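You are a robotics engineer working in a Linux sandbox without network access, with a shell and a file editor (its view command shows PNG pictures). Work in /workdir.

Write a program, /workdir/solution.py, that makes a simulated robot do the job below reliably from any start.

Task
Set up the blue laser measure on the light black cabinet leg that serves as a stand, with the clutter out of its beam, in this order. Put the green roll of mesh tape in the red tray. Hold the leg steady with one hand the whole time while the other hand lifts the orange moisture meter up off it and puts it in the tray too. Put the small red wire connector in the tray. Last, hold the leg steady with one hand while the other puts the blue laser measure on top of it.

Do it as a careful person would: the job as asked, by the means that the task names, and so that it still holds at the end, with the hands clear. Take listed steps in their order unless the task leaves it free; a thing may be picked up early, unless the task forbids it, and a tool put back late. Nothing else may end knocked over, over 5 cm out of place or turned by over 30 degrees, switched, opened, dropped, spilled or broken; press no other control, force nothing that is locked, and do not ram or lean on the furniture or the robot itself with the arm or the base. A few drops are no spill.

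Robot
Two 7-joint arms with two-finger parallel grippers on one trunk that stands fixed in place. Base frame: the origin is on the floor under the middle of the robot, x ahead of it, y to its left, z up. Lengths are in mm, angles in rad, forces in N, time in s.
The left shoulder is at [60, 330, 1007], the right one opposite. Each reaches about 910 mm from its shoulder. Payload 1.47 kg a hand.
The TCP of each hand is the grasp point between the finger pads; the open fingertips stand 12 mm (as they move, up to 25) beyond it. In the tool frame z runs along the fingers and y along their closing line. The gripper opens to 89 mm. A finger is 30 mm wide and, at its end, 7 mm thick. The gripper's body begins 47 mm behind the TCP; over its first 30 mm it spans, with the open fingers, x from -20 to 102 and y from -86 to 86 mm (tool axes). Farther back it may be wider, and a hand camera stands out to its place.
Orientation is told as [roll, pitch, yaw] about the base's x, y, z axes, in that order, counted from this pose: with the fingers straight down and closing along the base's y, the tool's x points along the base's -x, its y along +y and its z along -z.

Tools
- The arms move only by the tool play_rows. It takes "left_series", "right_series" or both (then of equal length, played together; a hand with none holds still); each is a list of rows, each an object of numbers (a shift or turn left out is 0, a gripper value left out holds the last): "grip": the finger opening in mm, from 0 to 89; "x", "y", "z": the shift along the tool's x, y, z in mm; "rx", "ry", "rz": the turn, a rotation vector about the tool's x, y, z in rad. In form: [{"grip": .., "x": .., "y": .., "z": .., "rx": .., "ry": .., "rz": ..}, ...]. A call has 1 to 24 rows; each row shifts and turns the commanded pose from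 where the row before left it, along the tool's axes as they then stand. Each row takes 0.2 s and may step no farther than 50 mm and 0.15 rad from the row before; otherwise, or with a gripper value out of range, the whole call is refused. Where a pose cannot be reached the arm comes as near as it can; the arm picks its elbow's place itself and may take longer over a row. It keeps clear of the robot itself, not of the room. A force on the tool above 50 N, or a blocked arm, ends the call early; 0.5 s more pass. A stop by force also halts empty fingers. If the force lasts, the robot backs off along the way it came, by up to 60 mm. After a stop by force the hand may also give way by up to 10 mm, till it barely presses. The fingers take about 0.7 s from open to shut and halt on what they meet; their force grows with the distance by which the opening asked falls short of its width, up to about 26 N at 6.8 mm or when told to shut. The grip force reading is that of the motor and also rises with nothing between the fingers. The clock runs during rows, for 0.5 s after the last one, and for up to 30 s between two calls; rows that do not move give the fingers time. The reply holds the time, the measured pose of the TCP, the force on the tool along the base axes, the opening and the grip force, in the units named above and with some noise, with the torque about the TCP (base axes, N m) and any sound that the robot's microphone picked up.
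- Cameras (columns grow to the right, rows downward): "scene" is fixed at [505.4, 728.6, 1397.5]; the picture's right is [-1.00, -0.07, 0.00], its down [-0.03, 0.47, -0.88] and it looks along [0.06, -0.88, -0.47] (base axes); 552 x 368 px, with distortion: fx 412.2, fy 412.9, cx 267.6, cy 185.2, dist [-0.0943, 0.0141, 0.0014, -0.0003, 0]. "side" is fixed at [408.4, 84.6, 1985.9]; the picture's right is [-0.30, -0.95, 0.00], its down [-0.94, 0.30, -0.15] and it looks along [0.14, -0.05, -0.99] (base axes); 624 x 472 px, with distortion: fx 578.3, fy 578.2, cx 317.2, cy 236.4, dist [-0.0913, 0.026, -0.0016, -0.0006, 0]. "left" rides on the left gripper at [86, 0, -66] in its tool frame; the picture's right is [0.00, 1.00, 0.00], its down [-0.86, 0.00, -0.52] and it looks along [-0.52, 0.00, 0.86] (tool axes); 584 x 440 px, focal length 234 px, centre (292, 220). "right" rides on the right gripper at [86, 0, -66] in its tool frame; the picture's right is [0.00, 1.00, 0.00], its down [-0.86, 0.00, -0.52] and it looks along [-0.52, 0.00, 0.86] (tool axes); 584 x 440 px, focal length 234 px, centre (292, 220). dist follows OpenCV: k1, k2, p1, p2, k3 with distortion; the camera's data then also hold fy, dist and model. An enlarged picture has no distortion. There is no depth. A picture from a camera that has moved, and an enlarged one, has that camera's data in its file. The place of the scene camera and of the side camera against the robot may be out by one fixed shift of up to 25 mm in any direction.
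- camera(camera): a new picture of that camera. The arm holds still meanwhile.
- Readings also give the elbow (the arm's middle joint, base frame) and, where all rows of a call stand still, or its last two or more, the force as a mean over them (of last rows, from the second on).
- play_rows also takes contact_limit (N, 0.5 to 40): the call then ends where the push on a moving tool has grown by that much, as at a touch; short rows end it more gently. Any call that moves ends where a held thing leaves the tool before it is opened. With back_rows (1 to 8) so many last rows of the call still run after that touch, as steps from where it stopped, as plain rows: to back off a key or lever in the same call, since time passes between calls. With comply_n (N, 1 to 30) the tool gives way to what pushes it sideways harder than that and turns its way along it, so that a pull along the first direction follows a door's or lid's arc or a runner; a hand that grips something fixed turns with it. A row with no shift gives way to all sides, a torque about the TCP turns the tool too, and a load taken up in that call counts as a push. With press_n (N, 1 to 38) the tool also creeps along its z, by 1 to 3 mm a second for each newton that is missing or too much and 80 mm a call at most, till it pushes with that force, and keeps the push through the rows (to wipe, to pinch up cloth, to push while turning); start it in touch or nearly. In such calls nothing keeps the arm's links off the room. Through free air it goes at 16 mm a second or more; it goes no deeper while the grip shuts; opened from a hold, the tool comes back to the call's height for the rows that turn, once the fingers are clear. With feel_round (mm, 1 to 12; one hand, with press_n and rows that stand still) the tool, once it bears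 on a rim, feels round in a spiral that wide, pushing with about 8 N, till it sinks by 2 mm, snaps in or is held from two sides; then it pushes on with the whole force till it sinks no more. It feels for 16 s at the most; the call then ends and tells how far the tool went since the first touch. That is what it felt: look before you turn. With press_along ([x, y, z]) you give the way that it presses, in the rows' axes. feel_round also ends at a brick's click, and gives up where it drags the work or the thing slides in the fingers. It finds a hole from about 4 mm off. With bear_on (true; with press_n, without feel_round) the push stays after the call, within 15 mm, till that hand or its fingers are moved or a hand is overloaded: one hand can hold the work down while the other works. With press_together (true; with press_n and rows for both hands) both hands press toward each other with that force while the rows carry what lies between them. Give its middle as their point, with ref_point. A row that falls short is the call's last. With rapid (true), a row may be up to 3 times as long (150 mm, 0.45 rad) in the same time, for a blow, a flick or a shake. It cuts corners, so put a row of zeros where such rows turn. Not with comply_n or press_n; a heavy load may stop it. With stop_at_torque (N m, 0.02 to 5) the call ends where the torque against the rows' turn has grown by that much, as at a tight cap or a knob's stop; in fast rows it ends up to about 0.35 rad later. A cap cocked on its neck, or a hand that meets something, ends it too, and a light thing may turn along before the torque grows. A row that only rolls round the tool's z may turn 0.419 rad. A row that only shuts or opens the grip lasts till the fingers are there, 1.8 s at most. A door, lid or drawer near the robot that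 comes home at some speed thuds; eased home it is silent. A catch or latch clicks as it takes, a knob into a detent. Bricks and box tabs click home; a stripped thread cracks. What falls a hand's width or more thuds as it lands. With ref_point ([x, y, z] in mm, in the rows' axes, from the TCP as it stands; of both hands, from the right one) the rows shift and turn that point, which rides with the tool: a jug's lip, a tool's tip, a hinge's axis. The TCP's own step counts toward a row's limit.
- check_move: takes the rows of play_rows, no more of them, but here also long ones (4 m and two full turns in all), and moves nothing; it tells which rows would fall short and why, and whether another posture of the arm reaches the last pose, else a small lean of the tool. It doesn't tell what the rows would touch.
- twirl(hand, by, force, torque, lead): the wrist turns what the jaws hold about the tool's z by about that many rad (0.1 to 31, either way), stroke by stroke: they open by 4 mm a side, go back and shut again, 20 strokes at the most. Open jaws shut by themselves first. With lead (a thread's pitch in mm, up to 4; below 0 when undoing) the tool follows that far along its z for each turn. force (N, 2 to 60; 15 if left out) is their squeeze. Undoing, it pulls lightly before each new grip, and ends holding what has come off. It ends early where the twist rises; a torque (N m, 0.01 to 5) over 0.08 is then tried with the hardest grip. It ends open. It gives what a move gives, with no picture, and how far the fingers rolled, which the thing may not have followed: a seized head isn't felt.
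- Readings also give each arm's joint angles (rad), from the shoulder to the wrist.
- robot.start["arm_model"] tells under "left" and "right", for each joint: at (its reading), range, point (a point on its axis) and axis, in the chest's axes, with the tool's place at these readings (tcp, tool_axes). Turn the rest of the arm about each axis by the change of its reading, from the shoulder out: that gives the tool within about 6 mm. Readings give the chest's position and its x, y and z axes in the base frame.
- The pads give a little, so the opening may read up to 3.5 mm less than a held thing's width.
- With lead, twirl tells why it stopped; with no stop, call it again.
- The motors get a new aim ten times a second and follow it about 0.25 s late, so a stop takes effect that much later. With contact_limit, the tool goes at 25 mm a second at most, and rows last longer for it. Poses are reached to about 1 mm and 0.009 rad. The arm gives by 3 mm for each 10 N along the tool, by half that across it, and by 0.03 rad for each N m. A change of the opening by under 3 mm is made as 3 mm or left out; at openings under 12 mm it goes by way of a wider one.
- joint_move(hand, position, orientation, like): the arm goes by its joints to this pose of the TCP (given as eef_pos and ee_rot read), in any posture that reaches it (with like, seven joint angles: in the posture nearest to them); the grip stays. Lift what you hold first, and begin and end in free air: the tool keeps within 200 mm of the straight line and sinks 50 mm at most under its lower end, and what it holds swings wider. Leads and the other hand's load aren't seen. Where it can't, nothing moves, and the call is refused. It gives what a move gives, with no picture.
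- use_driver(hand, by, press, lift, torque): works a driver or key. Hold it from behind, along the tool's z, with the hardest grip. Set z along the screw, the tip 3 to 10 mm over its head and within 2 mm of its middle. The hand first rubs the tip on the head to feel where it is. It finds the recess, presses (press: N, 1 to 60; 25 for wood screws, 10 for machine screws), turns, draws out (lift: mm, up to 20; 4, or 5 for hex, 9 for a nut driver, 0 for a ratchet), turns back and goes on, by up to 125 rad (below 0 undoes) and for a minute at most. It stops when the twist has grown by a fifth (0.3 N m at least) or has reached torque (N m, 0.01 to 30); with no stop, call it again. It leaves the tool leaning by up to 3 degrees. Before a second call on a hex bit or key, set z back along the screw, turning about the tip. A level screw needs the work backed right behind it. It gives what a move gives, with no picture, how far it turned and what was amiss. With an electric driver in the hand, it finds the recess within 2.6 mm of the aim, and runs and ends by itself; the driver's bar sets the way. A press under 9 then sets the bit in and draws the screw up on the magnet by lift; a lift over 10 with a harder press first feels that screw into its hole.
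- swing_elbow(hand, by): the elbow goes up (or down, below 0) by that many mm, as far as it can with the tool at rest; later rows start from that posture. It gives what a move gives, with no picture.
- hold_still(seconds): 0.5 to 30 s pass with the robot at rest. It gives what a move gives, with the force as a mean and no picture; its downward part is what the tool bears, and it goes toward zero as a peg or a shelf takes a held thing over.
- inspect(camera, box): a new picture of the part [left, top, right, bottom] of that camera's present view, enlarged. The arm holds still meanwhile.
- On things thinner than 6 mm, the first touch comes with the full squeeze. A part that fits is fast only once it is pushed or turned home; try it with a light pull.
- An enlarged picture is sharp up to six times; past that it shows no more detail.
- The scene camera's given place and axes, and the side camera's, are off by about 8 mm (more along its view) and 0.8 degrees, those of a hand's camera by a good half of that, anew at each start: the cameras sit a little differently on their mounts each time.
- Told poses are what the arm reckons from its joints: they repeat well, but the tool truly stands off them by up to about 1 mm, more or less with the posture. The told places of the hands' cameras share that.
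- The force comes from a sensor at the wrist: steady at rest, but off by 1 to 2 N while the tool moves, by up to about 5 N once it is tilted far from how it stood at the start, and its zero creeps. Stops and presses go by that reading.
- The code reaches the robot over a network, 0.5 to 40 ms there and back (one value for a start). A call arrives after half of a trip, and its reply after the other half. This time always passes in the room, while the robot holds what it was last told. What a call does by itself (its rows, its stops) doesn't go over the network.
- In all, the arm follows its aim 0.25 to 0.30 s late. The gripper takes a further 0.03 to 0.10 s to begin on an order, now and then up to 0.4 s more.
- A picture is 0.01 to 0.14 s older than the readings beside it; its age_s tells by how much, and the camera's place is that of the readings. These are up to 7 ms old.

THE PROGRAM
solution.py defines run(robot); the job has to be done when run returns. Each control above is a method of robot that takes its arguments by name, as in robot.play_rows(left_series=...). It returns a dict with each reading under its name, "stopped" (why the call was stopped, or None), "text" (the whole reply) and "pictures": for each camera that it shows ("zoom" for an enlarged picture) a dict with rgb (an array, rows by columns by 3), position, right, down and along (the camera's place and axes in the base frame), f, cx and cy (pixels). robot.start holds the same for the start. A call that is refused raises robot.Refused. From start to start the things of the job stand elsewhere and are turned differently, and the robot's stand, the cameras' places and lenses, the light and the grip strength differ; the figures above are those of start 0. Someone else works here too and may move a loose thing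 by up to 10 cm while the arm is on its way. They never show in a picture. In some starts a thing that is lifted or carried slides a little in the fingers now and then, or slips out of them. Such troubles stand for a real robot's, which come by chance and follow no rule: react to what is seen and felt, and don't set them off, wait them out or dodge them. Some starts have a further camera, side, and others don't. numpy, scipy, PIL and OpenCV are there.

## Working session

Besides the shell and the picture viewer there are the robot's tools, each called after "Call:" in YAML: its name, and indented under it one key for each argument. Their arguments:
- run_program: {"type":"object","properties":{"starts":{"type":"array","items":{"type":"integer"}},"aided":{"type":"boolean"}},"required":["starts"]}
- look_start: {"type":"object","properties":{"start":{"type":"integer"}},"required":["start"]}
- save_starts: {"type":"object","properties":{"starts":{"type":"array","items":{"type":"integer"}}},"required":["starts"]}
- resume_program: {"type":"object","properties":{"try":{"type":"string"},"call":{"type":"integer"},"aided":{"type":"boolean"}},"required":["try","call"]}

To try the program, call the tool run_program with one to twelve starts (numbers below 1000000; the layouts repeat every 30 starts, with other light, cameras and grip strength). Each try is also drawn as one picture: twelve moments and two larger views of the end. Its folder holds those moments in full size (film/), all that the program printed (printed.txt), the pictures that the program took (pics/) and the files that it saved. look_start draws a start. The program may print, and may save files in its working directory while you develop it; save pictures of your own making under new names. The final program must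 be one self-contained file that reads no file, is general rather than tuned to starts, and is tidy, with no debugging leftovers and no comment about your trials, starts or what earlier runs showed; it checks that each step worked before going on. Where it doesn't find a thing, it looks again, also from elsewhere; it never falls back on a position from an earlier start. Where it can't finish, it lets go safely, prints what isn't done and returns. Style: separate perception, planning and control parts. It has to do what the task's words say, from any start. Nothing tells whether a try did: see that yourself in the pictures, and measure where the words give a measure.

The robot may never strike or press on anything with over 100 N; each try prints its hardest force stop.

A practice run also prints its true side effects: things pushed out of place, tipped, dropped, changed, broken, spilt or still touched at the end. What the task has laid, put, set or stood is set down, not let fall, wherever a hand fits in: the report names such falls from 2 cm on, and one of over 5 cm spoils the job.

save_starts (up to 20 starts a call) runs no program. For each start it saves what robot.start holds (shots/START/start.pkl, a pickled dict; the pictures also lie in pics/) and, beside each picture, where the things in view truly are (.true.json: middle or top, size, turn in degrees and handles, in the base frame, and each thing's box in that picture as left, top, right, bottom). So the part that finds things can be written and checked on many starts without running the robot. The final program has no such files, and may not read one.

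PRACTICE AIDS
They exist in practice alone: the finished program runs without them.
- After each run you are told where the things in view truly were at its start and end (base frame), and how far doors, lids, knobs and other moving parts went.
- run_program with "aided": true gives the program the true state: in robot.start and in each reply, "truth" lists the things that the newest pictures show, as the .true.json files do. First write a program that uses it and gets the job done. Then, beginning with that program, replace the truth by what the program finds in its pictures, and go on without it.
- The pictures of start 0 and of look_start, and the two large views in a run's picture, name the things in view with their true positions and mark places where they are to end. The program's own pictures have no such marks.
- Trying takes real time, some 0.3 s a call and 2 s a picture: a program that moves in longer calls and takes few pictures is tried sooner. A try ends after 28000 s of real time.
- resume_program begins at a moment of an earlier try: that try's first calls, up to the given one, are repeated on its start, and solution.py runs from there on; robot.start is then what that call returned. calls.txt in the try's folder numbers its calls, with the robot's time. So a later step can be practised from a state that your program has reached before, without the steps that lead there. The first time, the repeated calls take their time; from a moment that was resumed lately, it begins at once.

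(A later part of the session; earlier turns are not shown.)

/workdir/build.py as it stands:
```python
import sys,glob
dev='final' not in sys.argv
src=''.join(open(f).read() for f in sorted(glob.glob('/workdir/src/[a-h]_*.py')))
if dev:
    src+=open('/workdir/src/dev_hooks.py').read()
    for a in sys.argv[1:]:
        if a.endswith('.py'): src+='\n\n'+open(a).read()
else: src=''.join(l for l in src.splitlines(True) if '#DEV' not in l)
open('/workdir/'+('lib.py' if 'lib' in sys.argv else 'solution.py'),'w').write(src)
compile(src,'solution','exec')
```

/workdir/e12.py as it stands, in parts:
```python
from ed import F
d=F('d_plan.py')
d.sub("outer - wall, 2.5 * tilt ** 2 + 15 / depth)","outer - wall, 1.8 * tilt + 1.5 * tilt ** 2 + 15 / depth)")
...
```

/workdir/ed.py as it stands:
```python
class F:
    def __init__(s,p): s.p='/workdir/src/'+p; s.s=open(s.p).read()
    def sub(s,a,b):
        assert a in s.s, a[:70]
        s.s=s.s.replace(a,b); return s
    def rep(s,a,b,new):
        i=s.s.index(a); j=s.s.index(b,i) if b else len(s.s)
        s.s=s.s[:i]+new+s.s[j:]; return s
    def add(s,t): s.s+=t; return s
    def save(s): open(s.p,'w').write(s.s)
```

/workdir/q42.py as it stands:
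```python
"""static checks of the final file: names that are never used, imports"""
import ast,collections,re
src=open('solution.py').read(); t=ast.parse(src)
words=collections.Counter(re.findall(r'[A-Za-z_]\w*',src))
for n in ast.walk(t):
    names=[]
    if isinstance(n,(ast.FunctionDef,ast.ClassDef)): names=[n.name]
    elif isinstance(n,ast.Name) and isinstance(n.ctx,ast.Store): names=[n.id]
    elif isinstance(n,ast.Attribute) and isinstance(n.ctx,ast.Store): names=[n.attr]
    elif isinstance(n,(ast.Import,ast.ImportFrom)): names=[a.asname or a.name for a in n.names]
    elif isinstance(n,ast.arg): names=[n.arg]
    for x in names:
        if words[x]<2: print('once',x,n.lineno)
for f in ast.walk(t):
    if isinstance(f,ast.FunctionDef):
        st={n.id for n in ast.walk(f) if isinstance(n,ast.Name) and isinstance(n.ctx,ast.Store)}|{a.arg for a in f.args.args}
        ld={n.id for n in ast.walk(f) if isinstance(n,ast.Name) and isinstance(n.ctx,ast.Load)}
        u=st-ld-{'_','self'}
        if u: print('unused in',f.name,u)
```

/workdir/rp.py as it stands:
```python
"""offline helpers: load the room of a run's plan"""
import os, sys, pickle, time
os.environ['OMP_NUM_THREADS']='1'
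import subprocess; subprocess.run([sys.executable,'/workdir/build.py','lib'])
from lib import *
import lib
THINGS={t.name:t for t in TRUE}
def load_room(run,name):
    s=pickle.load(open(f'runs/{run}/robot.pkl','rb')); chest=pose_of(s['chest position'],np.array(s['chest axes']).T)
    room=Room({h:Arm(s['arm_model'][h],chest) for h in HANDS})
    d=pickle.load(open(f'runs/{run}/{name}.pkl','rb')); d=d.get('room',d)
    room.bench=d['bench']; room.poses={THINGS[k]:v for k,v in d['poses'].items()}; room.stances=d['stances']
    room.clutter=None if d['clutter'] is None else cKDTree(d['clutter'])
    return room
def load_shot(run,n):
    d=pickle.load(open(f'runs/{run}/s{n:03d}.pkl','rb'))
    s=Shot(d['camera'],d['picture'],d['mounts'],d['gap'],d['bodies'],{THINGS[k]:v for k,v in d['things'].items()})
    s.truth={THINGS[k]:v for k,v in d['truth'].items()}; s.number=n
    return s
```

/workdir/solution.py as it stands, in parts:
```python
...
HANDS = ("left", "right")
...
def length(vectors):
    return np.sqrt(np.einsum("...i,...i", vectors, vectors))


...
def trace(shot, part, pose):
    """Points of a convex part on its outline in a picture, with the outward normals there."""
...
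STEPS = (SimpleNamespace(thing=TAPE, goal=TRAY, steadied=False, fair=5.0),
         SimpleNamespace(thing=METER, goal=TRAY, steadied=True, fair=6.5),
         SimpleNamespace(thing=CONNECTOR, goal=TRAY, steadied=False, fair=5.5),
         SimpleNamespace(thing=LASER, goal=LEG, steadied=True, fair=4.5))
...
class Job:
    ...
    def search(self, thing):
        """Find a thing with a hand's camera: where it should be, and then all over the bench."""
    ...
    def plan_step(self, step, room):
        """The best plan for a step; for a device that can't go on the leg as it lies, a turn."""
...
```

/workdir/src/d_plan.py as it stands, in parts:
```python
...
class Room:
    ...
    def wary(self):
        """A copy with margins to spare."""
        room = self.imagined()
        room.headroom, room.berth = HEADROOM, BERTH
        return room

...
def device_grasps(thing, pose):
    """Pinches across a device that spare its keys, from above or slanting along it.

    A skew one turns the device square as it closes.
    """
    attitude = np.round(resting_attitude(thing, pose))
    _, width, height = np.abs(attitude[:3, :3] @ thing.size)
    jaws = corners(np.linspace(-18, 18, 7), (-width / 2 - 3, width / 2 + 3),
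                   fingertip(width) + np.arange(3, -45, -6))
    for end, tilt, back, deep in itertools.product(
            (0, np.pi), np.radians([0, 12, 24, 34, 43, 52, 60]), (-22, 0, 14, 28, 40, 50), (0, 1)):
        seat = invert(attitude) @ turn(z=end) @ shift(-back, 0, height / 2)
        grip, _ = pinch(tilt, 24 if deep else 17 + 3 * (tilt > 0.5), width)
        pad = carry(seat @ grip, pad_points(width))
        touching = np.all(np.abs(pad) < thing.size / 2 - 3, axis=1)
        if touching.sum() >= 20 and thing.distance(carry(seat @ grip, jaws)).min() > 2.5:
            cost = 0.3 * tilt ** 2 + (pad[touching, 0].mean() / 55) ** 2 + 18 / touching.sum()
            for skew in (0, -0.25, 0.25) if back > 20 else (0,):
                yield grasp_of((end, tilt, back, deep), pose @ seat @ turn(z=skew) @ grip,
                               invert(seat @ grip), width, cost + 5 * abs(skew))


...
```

View /workdir/v/skew.png

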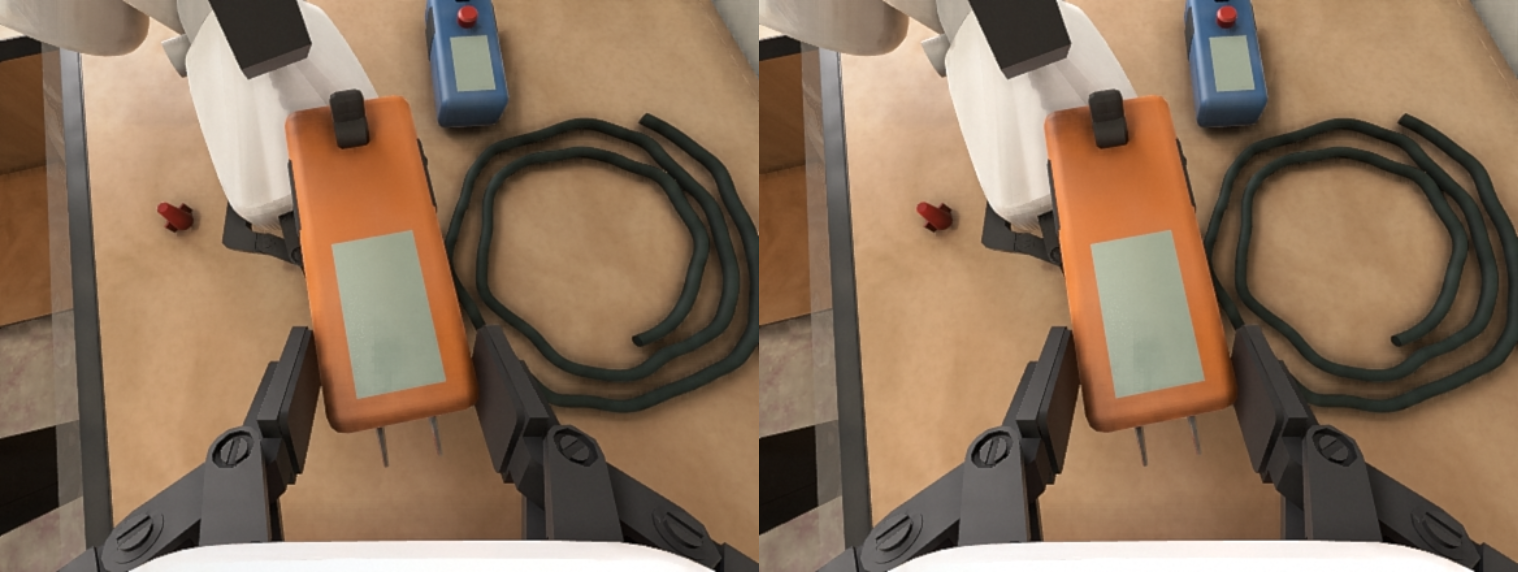

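```bash
cd /workdir && cat > e16.py <<'EOF'
from ed import F
d=F('d_plan.py')
d.sub("    A skew one turns the device square as it closes.\n","    A skew one turns the device square as it closes, unless it jams on the rounded end.\n")
d.sub("width, cost + 5 * abs(skew))","width, cost + abs(skew) * (5 + 6 * (back > 45)))")
d.save()
EOF
python e16.py && cat > q44.py <<'EOF'
from rp import *
import re
class FakeJob(Job):
    def __init__(s,room):
        s.room=room; s.hands=SimpleNamespace(hold=None,free=lambda:list(HANDS)); s.tape_ends=(-1,1)
for run in sys.argv[1:]:
    tr=open(f'runs/{run}/trace.txt').read()
    m=re.search(r'===== moisture meter.*?PLAN (\d+) (.*?)\n',tr,re.S)
    room=load_room(run,'p%02d'%int(m.group(1))); job=FakeJob(room)
    p=job.plan_step(STEPS[1],room.wary()) or job.plan_step(STEPS[1],room)
    print(run,m.group(2)[:32],'->',p and ('%.1f'%p.cost,np.round(p.grasp.kind,2),'%.0f'%length(p.grasp.held[:3,3])),flush=True)
EOF
python q44.py 039_start175 036_start175 032_start145 032_start115 031_start115; python build.py final; awk 'length($0)>100' solution.py; python q42.py
```

```text
039_start175 r 6.1(g3.3 t43 x54 o28|d2.0 sh0  -> ('5.8', array([ 3.1,  0.9, 40. ,  1. ]), '42')
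036_start175 r 6.3(g2.8 t52 x44 o28|d2.8 sh0  -> ('6.3', array([ 3.1,  0.9, 40. ,  0. ]), '44')
032_start145 r 5.9(g2.6 t52 x42 o28|d2.6 sh0  -> ('5.9', array([ 3.1,  0.9, 40. ,  1. ]), '42')
032_start115 r 6.1(g3.3 t43 x54 o28|d2.0 sh0  -> ('6.5', array([ 3.1,  0.9, 40. ,  0. ]), '44')
031_start115 r 5.9(g2.6 t52 x42 o28|d2.6 sh0  -> ('5.9', array([ 3.1,  0.9, 40. ,  1. ]), '42')
once run 2846
```

Call:
run_program:
  starts: [176,177,178,179,205,192,180,181,182,183,184,185]

```text
start 176: the program ran to its end; ended at 358 s after 233 calls; force stops 0; side effects: none; picture: runs/041_start176/film.png
truly, at the start (base frame, mm): mesh tape middle [720.0, -263.0, 915.0], turned -40.0 degrees; punch list tray top [508.0, -74.0, 894.0], turned 140.0 degrees; cabinet leg middle [741.0, 37.0, 940.0], turned -135.0 degrees; moisture meter middle [736.0, 32.0, 1004.0], turned -135.0 degrees; wire connector middle [814.0, 97.0, 903.0], turned 75.0 degrees; laser measure middle [921.0, 194.0, 905.0], turned -31.0 degrees; punch list tray middle [508.0, -74.0, 920.0], turned 140.0 degrees
truly, at the end (base frame, mm): mesh tape middle [469.0, -51.0, 919.0], turned -111.0 degrees; cabinet leg middle [738.0, 37.0, 940.0], turned -137.0 degrees; moisture meter middle [564.0, -119.0, 908.0], turned -130.0 degrees; wire connector middle [473.0, -53.0, 907.0], turned 114.0 degrees; laser measure middle [740.0, 31.0, 1005.0], turned 0.0 degrees
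truly, parts that move: moisture meter power switch turns from 0 (shut) to 50 (open) degrees: -0 at the start, -0 to -0 on the way, -0 at the end; laser measure power switch turns from 0 (shut) to 50 (open) degrees: 0 at the start, 0 to 0 on the way, -0 at the end; laser measure measure key slides from 0 (shut) to 4 (open) mm: -0 at the start, -0 to -0 on the way, -0 at the end
Trying again to put the mesh tape in the red tray: the mesh tape is not where it was
Trying again to put the moisture meter in the red tray: the moisture meter is not where it was
All four steps are done.

start 177: the program ran to its end; ended at 296 s after 186 calls; force stops 0; side effects: none; picture: runs/041_start177/film.png
truly, at the start (base frame, mm): mesh tape middle [704.0, -370.0, 915.0], turned -160.0 degrees; punch list tray top [458.0, -130.0, 894.0], turned 50.0 degrees; cabinet leg middle [677.0, 30.0, 940.0], turned -135.0 degrees; moisture meter middle [672.0, 25.0, 1004.0], turned -135.0 degrees; wire connector middle [636.0, 127.0, 903.0], turned -155.0 degrees; laser measure middle [817.0, 375.0, 905.0], turned -115.0 degrees
truly, at the end (base frame, mm): mesh tape middle [433.0, -170.0, 919.0], turned -115.0 degrees; punch list tray top [458.0, -130.0, 894.0], turned 50.0 degrees; cabinet leg middle [677.0, 30.0, 940.0], turned -137.0 degrees; moisture meter middle [497.0, -73.0, 908.0], turned 141.0 degrees; wire connector middle [435.0, -171.0, 907.0], turned -164.0 degrees; laser measure middle [676.0, 32.0, 1005.0], turned -170.0 degrees
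truly, parts that move: moisture meter power switch turns from 0 (shut) to 50 (open) degrees: -0 at the start, -0 to -0 on the way, -0 at the end; laser measure measure key slides from 0 (shut) to 4 (open) mm: -0 at the start, -0 to -0 on the way, -0 at the end; laser measure power switch turns from 0 (shut) to 50 (open) degrees: 0 at the start, 0 to 0 on the way, -0 at the end
Trying again to put the laser measure on the cabinet leg: the laser measure is not where it was
All four steps are done.

start 178: the program ran to its end; ended at 319 s after 189 calls; force stops 0; side effects: none; picture: runs/041_start178/film.png
truly, at the start (base frame, mm): mesh tape middle [597.0, 155.0, 915.0], turned 177.0 degrees; punch list tray top [372.0, 200.0, 894.0], turned 0.0 degrees; cabinet leg middle [372.0, 450.0, 940.0], turned -90.0 degrees; moisture meter middle [372.0, 443.0, 1004.0], turned -90.0 degrees; wire connector middle [415.0, 328.0, 903.0], turned -47.0 degrees; laser measure middle [501.0, 691.0, 905.0], turned 163.0 degrees; moisture meter power switch middle [372.0, 500.0, 1025.0], turned to -0.0 degrees (shut 0.0, open 50.0); punch list tray middle [372.0, 200.0, 920.0], turned 0.0 degrees
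truly, at the end (base frame, mm): mesh tape middle [416.0, 204.0, 919.0], turned 166.0 degrees; punch list tray top [372.0, 199.0, 894.0], turned 0.0 degrees; cabinet leg middle [372.0, 450.0, 940.0], turned -91.0 degrees; moisture meter middle [294.0, 199.0, 908.0], turned -83.0 degrees; wire connector middle [417.0, 204.0, 907.0], turned -67.0 degrees; laser measure middle [372.0, 450.0, 1005.0], turned -120.0 degrees; laser measure measure key middle [380.0, 464.0, 1024.0], slid to -0.0 (shut 0.0, open 4.0); laser measure power switch middle [396.0, 492.0, 1027.0], turned to -0.0 degrees (shut 0.0, open 50.0); moisture meter power switch middle [287.0, 256.0, 929.0], turned to -0.0 degrees (shut 0.0, open 50.0); punch list tray middle [372.0, 199.0, 920.0], turned 0.0 degrees
truly, parts that move: moisture meter power switch turns from 0 (shut) to 50 (open) degrees: -0 at the start, -0 to -0 on the way, -0 at the end; laser measure measure key slides from 0 (shut) to 4 (open) mm: -0 at the start, -0 to -0 on the way, -0 at the end; laser measure power switch turns from 0 (shut) to 50 (open) degrees: 0 at the start, 0 to 0 on the way, -0 at the end
All four steps are done.

start 179: the program ran to its end; ended at 341 s after 183 calls; force stops 0; side effects: none; picture: runs/041_start179/film.png
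truly, at the start (base frame, mm): mesh tape middle [690.0, -284.0, 915.0], turned 79.0 degrees; punch list tray top [451.0, 16.0, 894.0], turned 47.0 degrees; cabinet leg middle [624.0, 154.0, 940.0], turned -135.0 degrees; moisture meter middle [619.0, 148.0, 1004.0], turned -135.0 degrees; wire connector middle [694.0, 210.0, 903.0], turned 88.0 degrees; laser measure middle [771.0, 248.0, 905.0], turned -65.0 degrees; punch list tray middle [451.0, 16.0, 920.0], turned 47.0 degrees; moisture meter power switch middle [660.0, 189.0, 1025.0], turned to -0.0 degrees (shut 0.0, open 50.0)
truly, at the end (base frame, mm): mesh tape middle [424.0, -20.0, 919.0], turned 136.0 degrees; punch list tray top [451.0, 16.0, 894.0], turned 47.0 degrees; cabinet leg middle [624.0, 154.0, 940.0], turned -134.0 degrees; moisture meter middle [504.0, 75.0, 908.0], turned 145.0 degrees; wire connector middle [425.0, -22.0, 907.0], turned 55.0 degrees; laser measure middle [627.0, 153.0, 1005.0], turned 30.0 degrees
truly, parts that move: moisture meter power switch turns from 0 (shut) to 50 (open) degrees: -0 at the start, -0 to -0 on the way, -0 at the end; laser measure measure key slides from 0 (shut) to 4 (open) mm: -0 at the start, -0 to -0 on the way, -0 at the end; laser measure power switch turns from 0 (shut) to 50 (open) degrees: 0 at the start, 0 to 0 on the way, -0 at the end
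All four steps are done.

start 205: the program ran to its end; ended at 399 s after 230 calls; force stops 0; side effects: none; picture: runs/041_start205/film.png
truly, at the start (base frame, mm): mesh tape middle [952.0, -179.0, 915.0], turned 104.0 degrees; punch list tray top [703.0, -160.0, 894.0], turned 167.0 degrees; cabinet leg middle [756.0, 100.0, 940.0], turned -90.0 degrees; moisture meter middle [756.0, 92.0, 1004.0], turned -90.0 degrees; wire connector middle [624.0, 205.0, 903.0], turned 45.0 degrees; laser measure middle [888.0, 290.0, 905.0], turned -101.0 degrees
truly, at the end (base frame, mm): mesh tape middle [660.0, -145.0, 919.0], turned -151.0 degrees; punch list tray top [703.0, -160.0, 894.0], turned 167.0 degrees; cabinet leg middle [758.0, 98.0, 940.0], turned -80.0 degrees; moisture meter middle [779.0, -175.0, 908.0], turned -111.0 degrees; wire connector middle [667.0, -148.0, 907.0], turned 12.0 degrees; laser measure middle [759.0, 98.0, 1005.0], turned 100.0 degrees
truly, parts that move: moisture meter power switch turns from 0 (shut) to 50 (open) degrees: -0 at the start, -0 to -0 on the way, -0 at the end; laser measure measure key slides from 0 (shut) to 4 (open) mm: -0 at the start, -0 to -0 on the way, -0 at the end; laser measure power switch turns from 0 (shut) to 50 (open) degrees: 0 at the start, 0 to 0 on the way, -0 at the end
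Trying again to put the moisture meter in the red tray: the moisture meter is not where it was
All four steps are done.

start 192: the program ran to its end; ended at 264 s after 156 calls; force stops 0; side effects: none; picture: runs/041_start192/film.png
truly, at the start (base frame, mm): mesh tape middle [663.0, -235.0, 915.0], turned 117.0 degrees; punch list tray top [424.0, -52.0, 894.0], turned -48.0 degrees; cabinet leg middle [659.0, 119.0, 940.0], turned -135.0 degrees; moisture meter middle [654.0, 113.0, 1004.0], turned -135.0 degrees; wire connector middle [635.0, 204.0, 903.0], turned 111.0 degrees; laser measure middle [738.0, 236.0, 905.0], turned 173.0 degrees; punch list tray middle [424.0, -52.0, 920.0], turned -48.0 degrees; moisture meter power switch middle [695.0, 154.0, 1025.0], turned to -0.0 degrees (shut 0.0, open 50.0)
truly, at the end (base frame, mm): mesh tape middle [397.0, -14.0, 919.0], turned 154.0 degrees; cabinet leg middle [659.0, 119.0, 940.0], turned -136.0 degrees; moisture meter middle [467.0, -112.0, 908.0], turned -147.0 degrees; wire connector middle [398.0, -14.0, 907.0], turned 141.0 degrees; laser measure middle [660.0, 118.0, 1005.0], turned -170.0 degrees
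truly, parts that move: moisture meter power switch turns from 0 (shut) to 50 (open) degrees: -0 at the start, -0 to -0 on the way, -0 at the end; laser measure measure key slides from 0 (shut) to 4 (open) mm: -0 at the start, -0 to -0 on the way, -0 at the end; laser measure power switch turns from 0 (shut) to 50 (open) degrees: 0 at the start, 0 to 0 on the way, -0 at the end
All four steps are done.

start 180: the program ran to its end; ended at 487 s after 258 calls; force stops 0; side effects: none; picture: runs/041_start180/film.png
truly, at the start (base frame, mm): mesh tape middle [691.0, -322.0, 915.0], turned -83.0 degrees; punch list tray top [529.0, -105.0, 894.0], turned -45.0 degrees; cabinet leg middle [706.0, 72.0, 940.0], turned -135.0 degrees; moisture meter middle [700.0, 67.0, 1004.0], turned -135.0 degrees; wire connector middle [601.0, 47.0, 903.0], turned 110.0 degrees; laser measure middle [735.0, 214.0, 905.0], turned -9.0 degrees; punch list tray middle [529.0, -105.0, 920.0], turned -45.0 degrees; moisture meter power switch middle [741.0, 108.0, 1025.0], turned to -0.0 degrees (shut 0.0, open 50.0); laser measure power switch middle [688.0, 222.0, 927.0], turned to 0.0 degrees (shut 0.0, open 50.0)
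truly, at the end (base frame, mm): mesh tape middle [556.0, -139.0, 919.0], turned -84.0 degrees; punch list tray top [529.0, -105.0, 894.0], turned -45.0 degrees; cabinet leg middle [642.0, 52.0, 940.0], turned -135.0 degrees; moisture meter middle [474.0, -50.0, 908.0], turned -127.0 degrees; wire connector middle [566.0, -141.0, 907.0], turned 104.0 degrees; laser measure middle [642.0, 53.0, 1005.0], turned -130.0 degrees
truly, parts that move: moisture meter power switch turns from 0 (shut) to 50 (open) degrees: -0 at the start, -0 to -0 on the way, -0 at the end; laser measure power switch turns from 0 (shut) to 50 (open) degrees: 0 at the start, 0 to 0 on the way, -0 at the end; laser measure measure key slides from 0 (shut) to 4 (open) mm: -0 at the start, -0 to -0 on the way, -0 at the end
Trying again to put the laser measure on the cabinet leg: the cabinet leg is not where it was
All four steps are done.

start 181: the program ran to its end; ended at 347 s after 198 calls; force stops 0; side effects: none; picture: runs/041_start181/film.png
truly, at the start (base frame, mm): mesh tape middle [634.0, -329.0, 915.0], turned -119.0 degrees; punch list tray top [436.0, -82.0, 894.0], turned -45.0 degrees; cabinet leg middle [612.0, 95.0, 940.0], turned -135.0 degrees; moisture meter middle [607.0, 90.0, 1004.0], turned -135.0 degrees; wire connector middle [593.0, 20.0, 903.0], turned 94.0 degrees; laser measure middle [918.0, 336.0, 905.0], turned 121.0 degrees; punch list tray middle [436.0, -82.0, 920.0], turned -45.0 degrees; moisture meter power switch middle [648.0, 130.0, 1025.0], turned to -0.0 degrees (shut 0.0, open 50.0)
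truly, at the end (base frame, mm): mesh tape middle [407.0, -47.0, 919.0], turned -78.0 degrees; punch list tray top [436.0, -82.0, 894.0], turned -45.0 degrees; cabinet leg middle [590.0, 26.0, 940.0], turned -134.0 degrees; moisture meter middle [487.0, -134.0, 908.0], turned -135.0 degrees; wire connector middle [414.0, -46.0, 907.0], turned 50.0 degrees; laser measure middle [590.0, 25.0, 1005.0], turned -140.0 degrees
truly, parts that move: moisture meter power switch turns from 0 (shut) to 50 (open) degrees: -0 at the start, -0 to -0 on the way, -0 at the end; laser measure measure key slides from 0 (shut) to 4 (open) mm: -0 at the start, -0 to -0 on the way, -0 at the end; laser measure power switch turns from 0 (shut) to 50 (open) degrees: 0 at the start, 0 to 0 on the way, -0 at the end
Trying again to put the laser measure on the cabinet leg: the cabinet leg is not where it was
All four steps are done.

start 182: the program ran to its end; ended at 281 s after 183 calls; force stops 0; side effects: none; picture: runs/041_start182/film.png
truly, at the start (base frame, mm): mesh tape middle [659.0, -287.0, 915.0], turned 67.0 degrees; punch list tray top [450.0, -97.0, 894.0], turned -45.0 degrees; cabinet leg middle [627.0, 80.0, 940.0], turned -135.0 degrees; moisture meter middle [622.0, 75.0, 1004.0], turned -135.0 degrees; wire connector middle [713.0, 37.0, 903.0], turned -157.0 degrees; laser measure middle [695.0, 231.0, 905.0], turned -87.0 degrees; punch list tray middle [450.0, -97.0, 920.0], turned -45.0 degrees; moisture meter power switch middle [663.0, 116.0, 1025.0], turned to -0.0 degrees (shut 0.0, open 50.0)
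truly, at the end (base frame, mm): mesh tape middle [421.0, -61.0, 919.0], turned 76.0 degrees; punch list tray top [450.0, -97.0, 894.0], turned -45.0 degrees; cabinet leg middle [627.0, 79.0, 940.0], turned -134.0 degrees; moisture meter middle [503.0, -152.0, 908.0], turned -143.0 degrees; wire connector middle [424.0, -62.0, 907.0], turned -147.0 degrees; laser measure middle [627.0, 80.0, 1005.0], turned -100.0 degrees
truly, parts that move: moisture meter power switch turns from 0 (shut) to 50 (open) degrees: -0 at the start, -0 to -0 on the way, -0 at the end; laser measure measure key slides from 0 (shut) to 4 (open) mm: -0 at the start, -0 to -0 on the way, -0 at the end; laser measure power switch turns from 0 (shut) to 50 (open) degrees: 0 at the start, 0 to 0 on the way, 0 at the end
Trying again to put the laser measure on the cabinet leg: the laser measure slipped out of the fingers
All four steps are done.

start 183: the program ran to its end; ended at 309 s after 176 calls; force stops 0; side effects: none; picture: runs/041_start183/film.png
truly, at the start (base frame, mm): mesh tape middle [682.0, -296.0, 915.0], turned 103.0 degrees; punch list tray top [446.0, -44.0, 894.0], turned 147.0 degrees; cabinet leg middle [622.0, 156.0, 940.0], turned -135.0 degrees; moisture meter middle [616.0, 151.0, 1004.0], turned -135.0 degrees; wire connector middle [542.0, 91.0, 903.0], turned 169.0 degrees; laser measure middle [836.0, 328.0, 905.0], turned -74.0 degrees; moisture meter power switch middle [657.0, 192.0, 1025.0], turned to -0.0 degrees (shut 0.0, open 50.0); punch list tray middle [446.0, -44.0, 920.0], turned 147.0 degrees
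truly, at the end (base frame, mm): mesh tape middle [410.0, -16.0, 919.0], turned -166.0 degrees; cabinet leg middle [622.0, 155.0, 940.0], turned -136.0 degrees; moisture meter middle [509.0, -88.0, 908.0], turned -132.0 degrees; wire connector middle [410.0, -17.0, 907.0], turned 136.0 degrees; laser measure middle [623.0, 155.0, 1005.0], turned -110.0 degrees
truly, parts that move: moisture meter power switch turns from 0 (shut) to 50 (open) degrees: -0 at the start, -0 to -0 on the way, -0 at the end; laser measure measure key slides from 0 (shut) to 4 (open) mm: -0 at the start, -0 to -0 on the way, -0 at the end; laser measure power switch turns from 0 (shut) to 50 (open) degrees: 0 at the start, 0 to 0 on the way, -0 at the end
All four steps are done.

start 184: the program ran to its end; ended at 333 s after 180 calls; force stops 0; side effects: none; picture: runs/041_start184/film.png
truly, at the start (base frame, mm): mesh tape middle [636.0, -307.0, 915.0], turned 47.0 degrees; punch list tray top [420.0, -202.0, 894.0], turned -40.0 degrees; cabinet leg middle [668.0, -32.0, 940.0], turned -135.0 degrees; moisture meter middle [663.0, -37.0, 1004.0], turned -135.0 degrees; wire connector middle [782.0, 4.0, 903.0], turned -91.0 degrees; laser measure middle [931.0, 97.0, 905.0], turned -131.0 degrees; punch list tray middle [420.0, -202.0, 920.0], turned -40.0 degrees
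truly, at the end (base frame, mm): mesh tape middle [382.0, -177.0, 919.0], turned -22.0 degrees; punch list tray top [420.0, -202.0, 894.0], turned -40.0 degrees; cabinet leg middle [668.0, -30.0, 940.0], turned -143.0 degrees; moisture meter middle [473.0, -250.0, 908.0], turned -131.0 degrees; wire connector middle [364.0, -177.0, 900.0], turned -113.0 degrees; laser measure middle [670.0, -33.0, 1005.0], turned -170.0 degrees; punch list tray middle [420.0, -202.0, 920.0], turned -40.0 degrees
truly, parts that move: moisture meter power switch turns from 0 (shut) to 50 (open) degrees: -0 at the start, -0 to -0 on the way, -0 at the end; laser measure measure key slides from 0 (shut) to 4 (open) mm: -0 at the start, -0 to -0 on the way, -0 at the end; laser measure power switch turns from 0 (shut) to 50 (open) degrees: 0 at the start, 0 to 0 on the way, -0 at the end
All four steps are done.

start 185: the program ran to its end; ended at 274 s after 163 calls; force stops 0; side effects: none; picture: runs/041_start185/film.png
truly, at the start (base frame, mm): mesh tape middle [750.0, -293.0, 915.0], turned 40.0 degrees; punch list tray top [454.0, -75.0, 894.0], turned -43.0 degrees; cabinet leg middle [699.0, 79.0, 940.0], turned -135.0 degrees; moisture meter middle [694.0, 73.0, 1004.0], turned -135.0 degrees; wire connector middle [637.0, -145.0, 903.0], turned 50.0 degrees; laser measure middle [723.0, 218.0, 905.0], turned -3.0 degrees; punch list tray middle [454.0, -75.0, 920.0], turned -43.0 degrees; laser measure power switch middle [674.0, 220.0, 927.0], turned to 0.0 degrees (shut 0.0, open 50.0); moisture meter power switch middle [735.0, 114.0, 1025.0], turned to -0.0 degrees (shut 0.0, open 50.0); laser measure measure key middle [706.0, 219.0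, 924.0], slid to -0.0 (shut 0.0, open 4.0)
truly, at the end (base frame, mm): mesh tape middle [425.0, -41.0, 919.0], turned 111.0 degrees; cabinet leg middle [700.0, 79.0, 940.0], turned -135.0 degrees; moisture meter middle [509.0, -126.0, 908.0], turned -141.0 degrees; wire connector middle [426.0, -40.0, 907.0], turned 46.0 degrees; laser measure middle [702.0, 79.0, 1005.0], turned 10.0 degrees
truly, parts that move: laser measure power switch turns from 0 (shut) to 50 (open) degrees: 0 at the start, 0 to 0 on the way, -0 at the end; moisture meter power switch turns from 0 (shut) to 50 (open) degrees: -0 at the start, -0 to -0 on the way, -0 at the end; laser measure measure key slides from 0 (shut) to 4 (open) mm: -0 at the start, -0 to -0 on the way, -0 at the end
All four steps are done.
```

```bash
cd /workdir; cp solution.py final_v2.py; ls runs/041_start176/pics | grep png | tr '\n' ' '; echo; ls runs/041_start205/pics | grep png | tr '\n' ' '; echo; cat runs/041_start176/pics/007_left.json | head -c 900
```

```text
000_left.png 000_right.png 000_scene.png 000_side.png 005_scene.png 006_side.png 008_left.png 010_left.png 017_right.png 020_right.png 025_scene.png 026_side.png 031_right.png 033_right.png 038_right.png 039_right.png 041_scene.png 042_side.png 047_left.png 050_left.png 052_left.png 056_left.png 058_left.png 061_left.png 063_left.png 071_left.png 074_scene.png 075_side.png 079_left.png 082_left.png 084_left.png 086_left.png 093_right.png 096_right.png 098_right.png 100_right.png 107_scene.png 108_side.png 112_right.png 115_right.png 117_right.png 122_right.png 123_right.png 125_right.png 127_right.png 128_right.png 130_right.png 132_right.png 139_right.png 145_left.png 148_scene.png 149_side.png 153_left.png 155_left.png 157_left.png 160_left.png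 162_left.png 165_left.png 167_left.png 176_left.png 178_scene.png 179_side.png 182_left.png 184_left.png 186_left.png 190_left.png 192_left.png 194_left.png 196_left.png 197_left.png 199_left.png 201_left.png 202_left.png 204_left.png 207_left.png 213_left.png 217_scene.png 218_side.png 222_right.png 224_right.png 226_right.png 228_right.png 233_left.png 235_left.png 237_left.png 240_left.png 242_left.png 244_left.png 246_left.png 253_left.png 259_right.png 
000_left.png 000_right.png 000_scene.png 000_side.png 004_scene.png 005_side.png 008_left.png 011_left.png 016_right.png 018_right.png 022_scene.png 023_side.png 028_right.png 030_right.png 033_right.png 042_right.png 045_scene.png 046_side.png 051_right.png 053_right.png 056_right.png 065_right.png 068_scene.png 069_side.png 074_right.png 077_right.png 079_right.png 083_right.png 085_right.png 087_right.png 090_right.png 097_right.png 102_scene.png 103_side.png 105_left.png 110_left.png 112_left.png 114_left.png 117_left.png 121_right.png 124_right.png 128_scene.png 129_side.png 132_right.png 134_right.png 137_right.png 141_right.png 142_right.png 144_right.png 147_right.png 154_right.png 160_left.png 164_scene.png 165_side.png 169_right.png 171_right.png 173_right.png 177_right.png 179_right.png 181_right.png 183_right.png 190_right.png 193_scene.png 194_side.png 198_left.png 200_left.png 202_left.png 211_left.png 213_scene.png 214_side.png 221_right.png 223_right.png 225_right.png 227_right.png 232_left.png 234_left.png 236_left.png 239_left.png 241_left.png 243_left.png 246_left.png 252_left.png 257_right.png cat: runs/041_start176/pics/007_left.json: No such file or directory
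```

```bash
cd /workdir && cmp solution.py final_v2.py && echo same && wc -l solution.py && ls | head -100 && ls -d runs/* 2>/dev/null | tail -15
```

```text
same
2857 solution.py
bench.pkl
build.py
cal0.pkl
cal1.pkl
cal2.pkl
col.py
dev.py
e1.py
e10.py
e11.py
e12.py
e13.py
e14.py
e15.py
e16.py
e2.py
e3.py
e4.py
e5.py
e6.py
e7.py
e8.py
e9.py
ed.py
ev.py
exp_base.py
fg.py
final_v1.py
final_v2.py
gr.py
lib.py
m1.py
m2.py
m3.py
m4.py
m5.py
mapv.py
mkresume.py
mont.py
o1.txt
o2.txt
o25.txt
o37.txt
o40.txt
ov.py
p0.py
par.sh
pics
q1.py
q10.py
q11.py
q12.py
q13.py
q14.py
q2.py
q20.py
q21.py
q22.py
q23.py
q24.py
q25.py
q26.py
q27.py
q28.py
q29.py
q3.py
q30.py
q31.py
q32.py
q33.py
q34.py
q35.py
q36.py
q37.py
q38.py
q39.py
q4.py
q40.py
q41.py
q42.py
q43.py
q44.py
q5.py
q6.py
q7.py
q8.py
q9.py
rect.py
rp.py
runs
shots
show.py
show2.py
solution.py
src
src_bak
src_bak2
src_bak3
src_bak4
start0
runs/039_start173
runs/039_start175
runs/040_start175
runs/041_start176
runs/041_start177
runs/041_start178
runs/041_start179
runs/041_start180
runs/041_start181
runs/041_start182
runs/041_start183
runs/041_start184
runs/041_start185
runs/041_start192
runs/041_start205
```

```bash
cd /workdir && ls runs/041_start176 runs/041_start176/film && cat runs/041_start176/printed.txt && cat runs/041_start205/printed.txt && grep -n "is not where it was" solution.py
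```

```text
runs/041_start176:
calls.txt
film
film.png
pics
printed.txt
solution.py

runs/041_start176/film:
00_0s.png
01_23s.png
02_55s.png
03_85s.png
04_102s.png
05_125s.png
06_151s.png
07_184s.png
08_217s.png
09_260s.png
10_303s.png
11_358s.png
Trying again to put the mesh tape in the red tray: the mesh tape is not where it was
Trying again to put the moisture meter in the red tray: the moisture meter is not where it was
All four steps are done.
Trying again to put the moisture meter in the red tray: the moisture meter is not where it was
All four steps are done.
2367:        raise Moved(f"the {moved[0].name} is not where it was")
```

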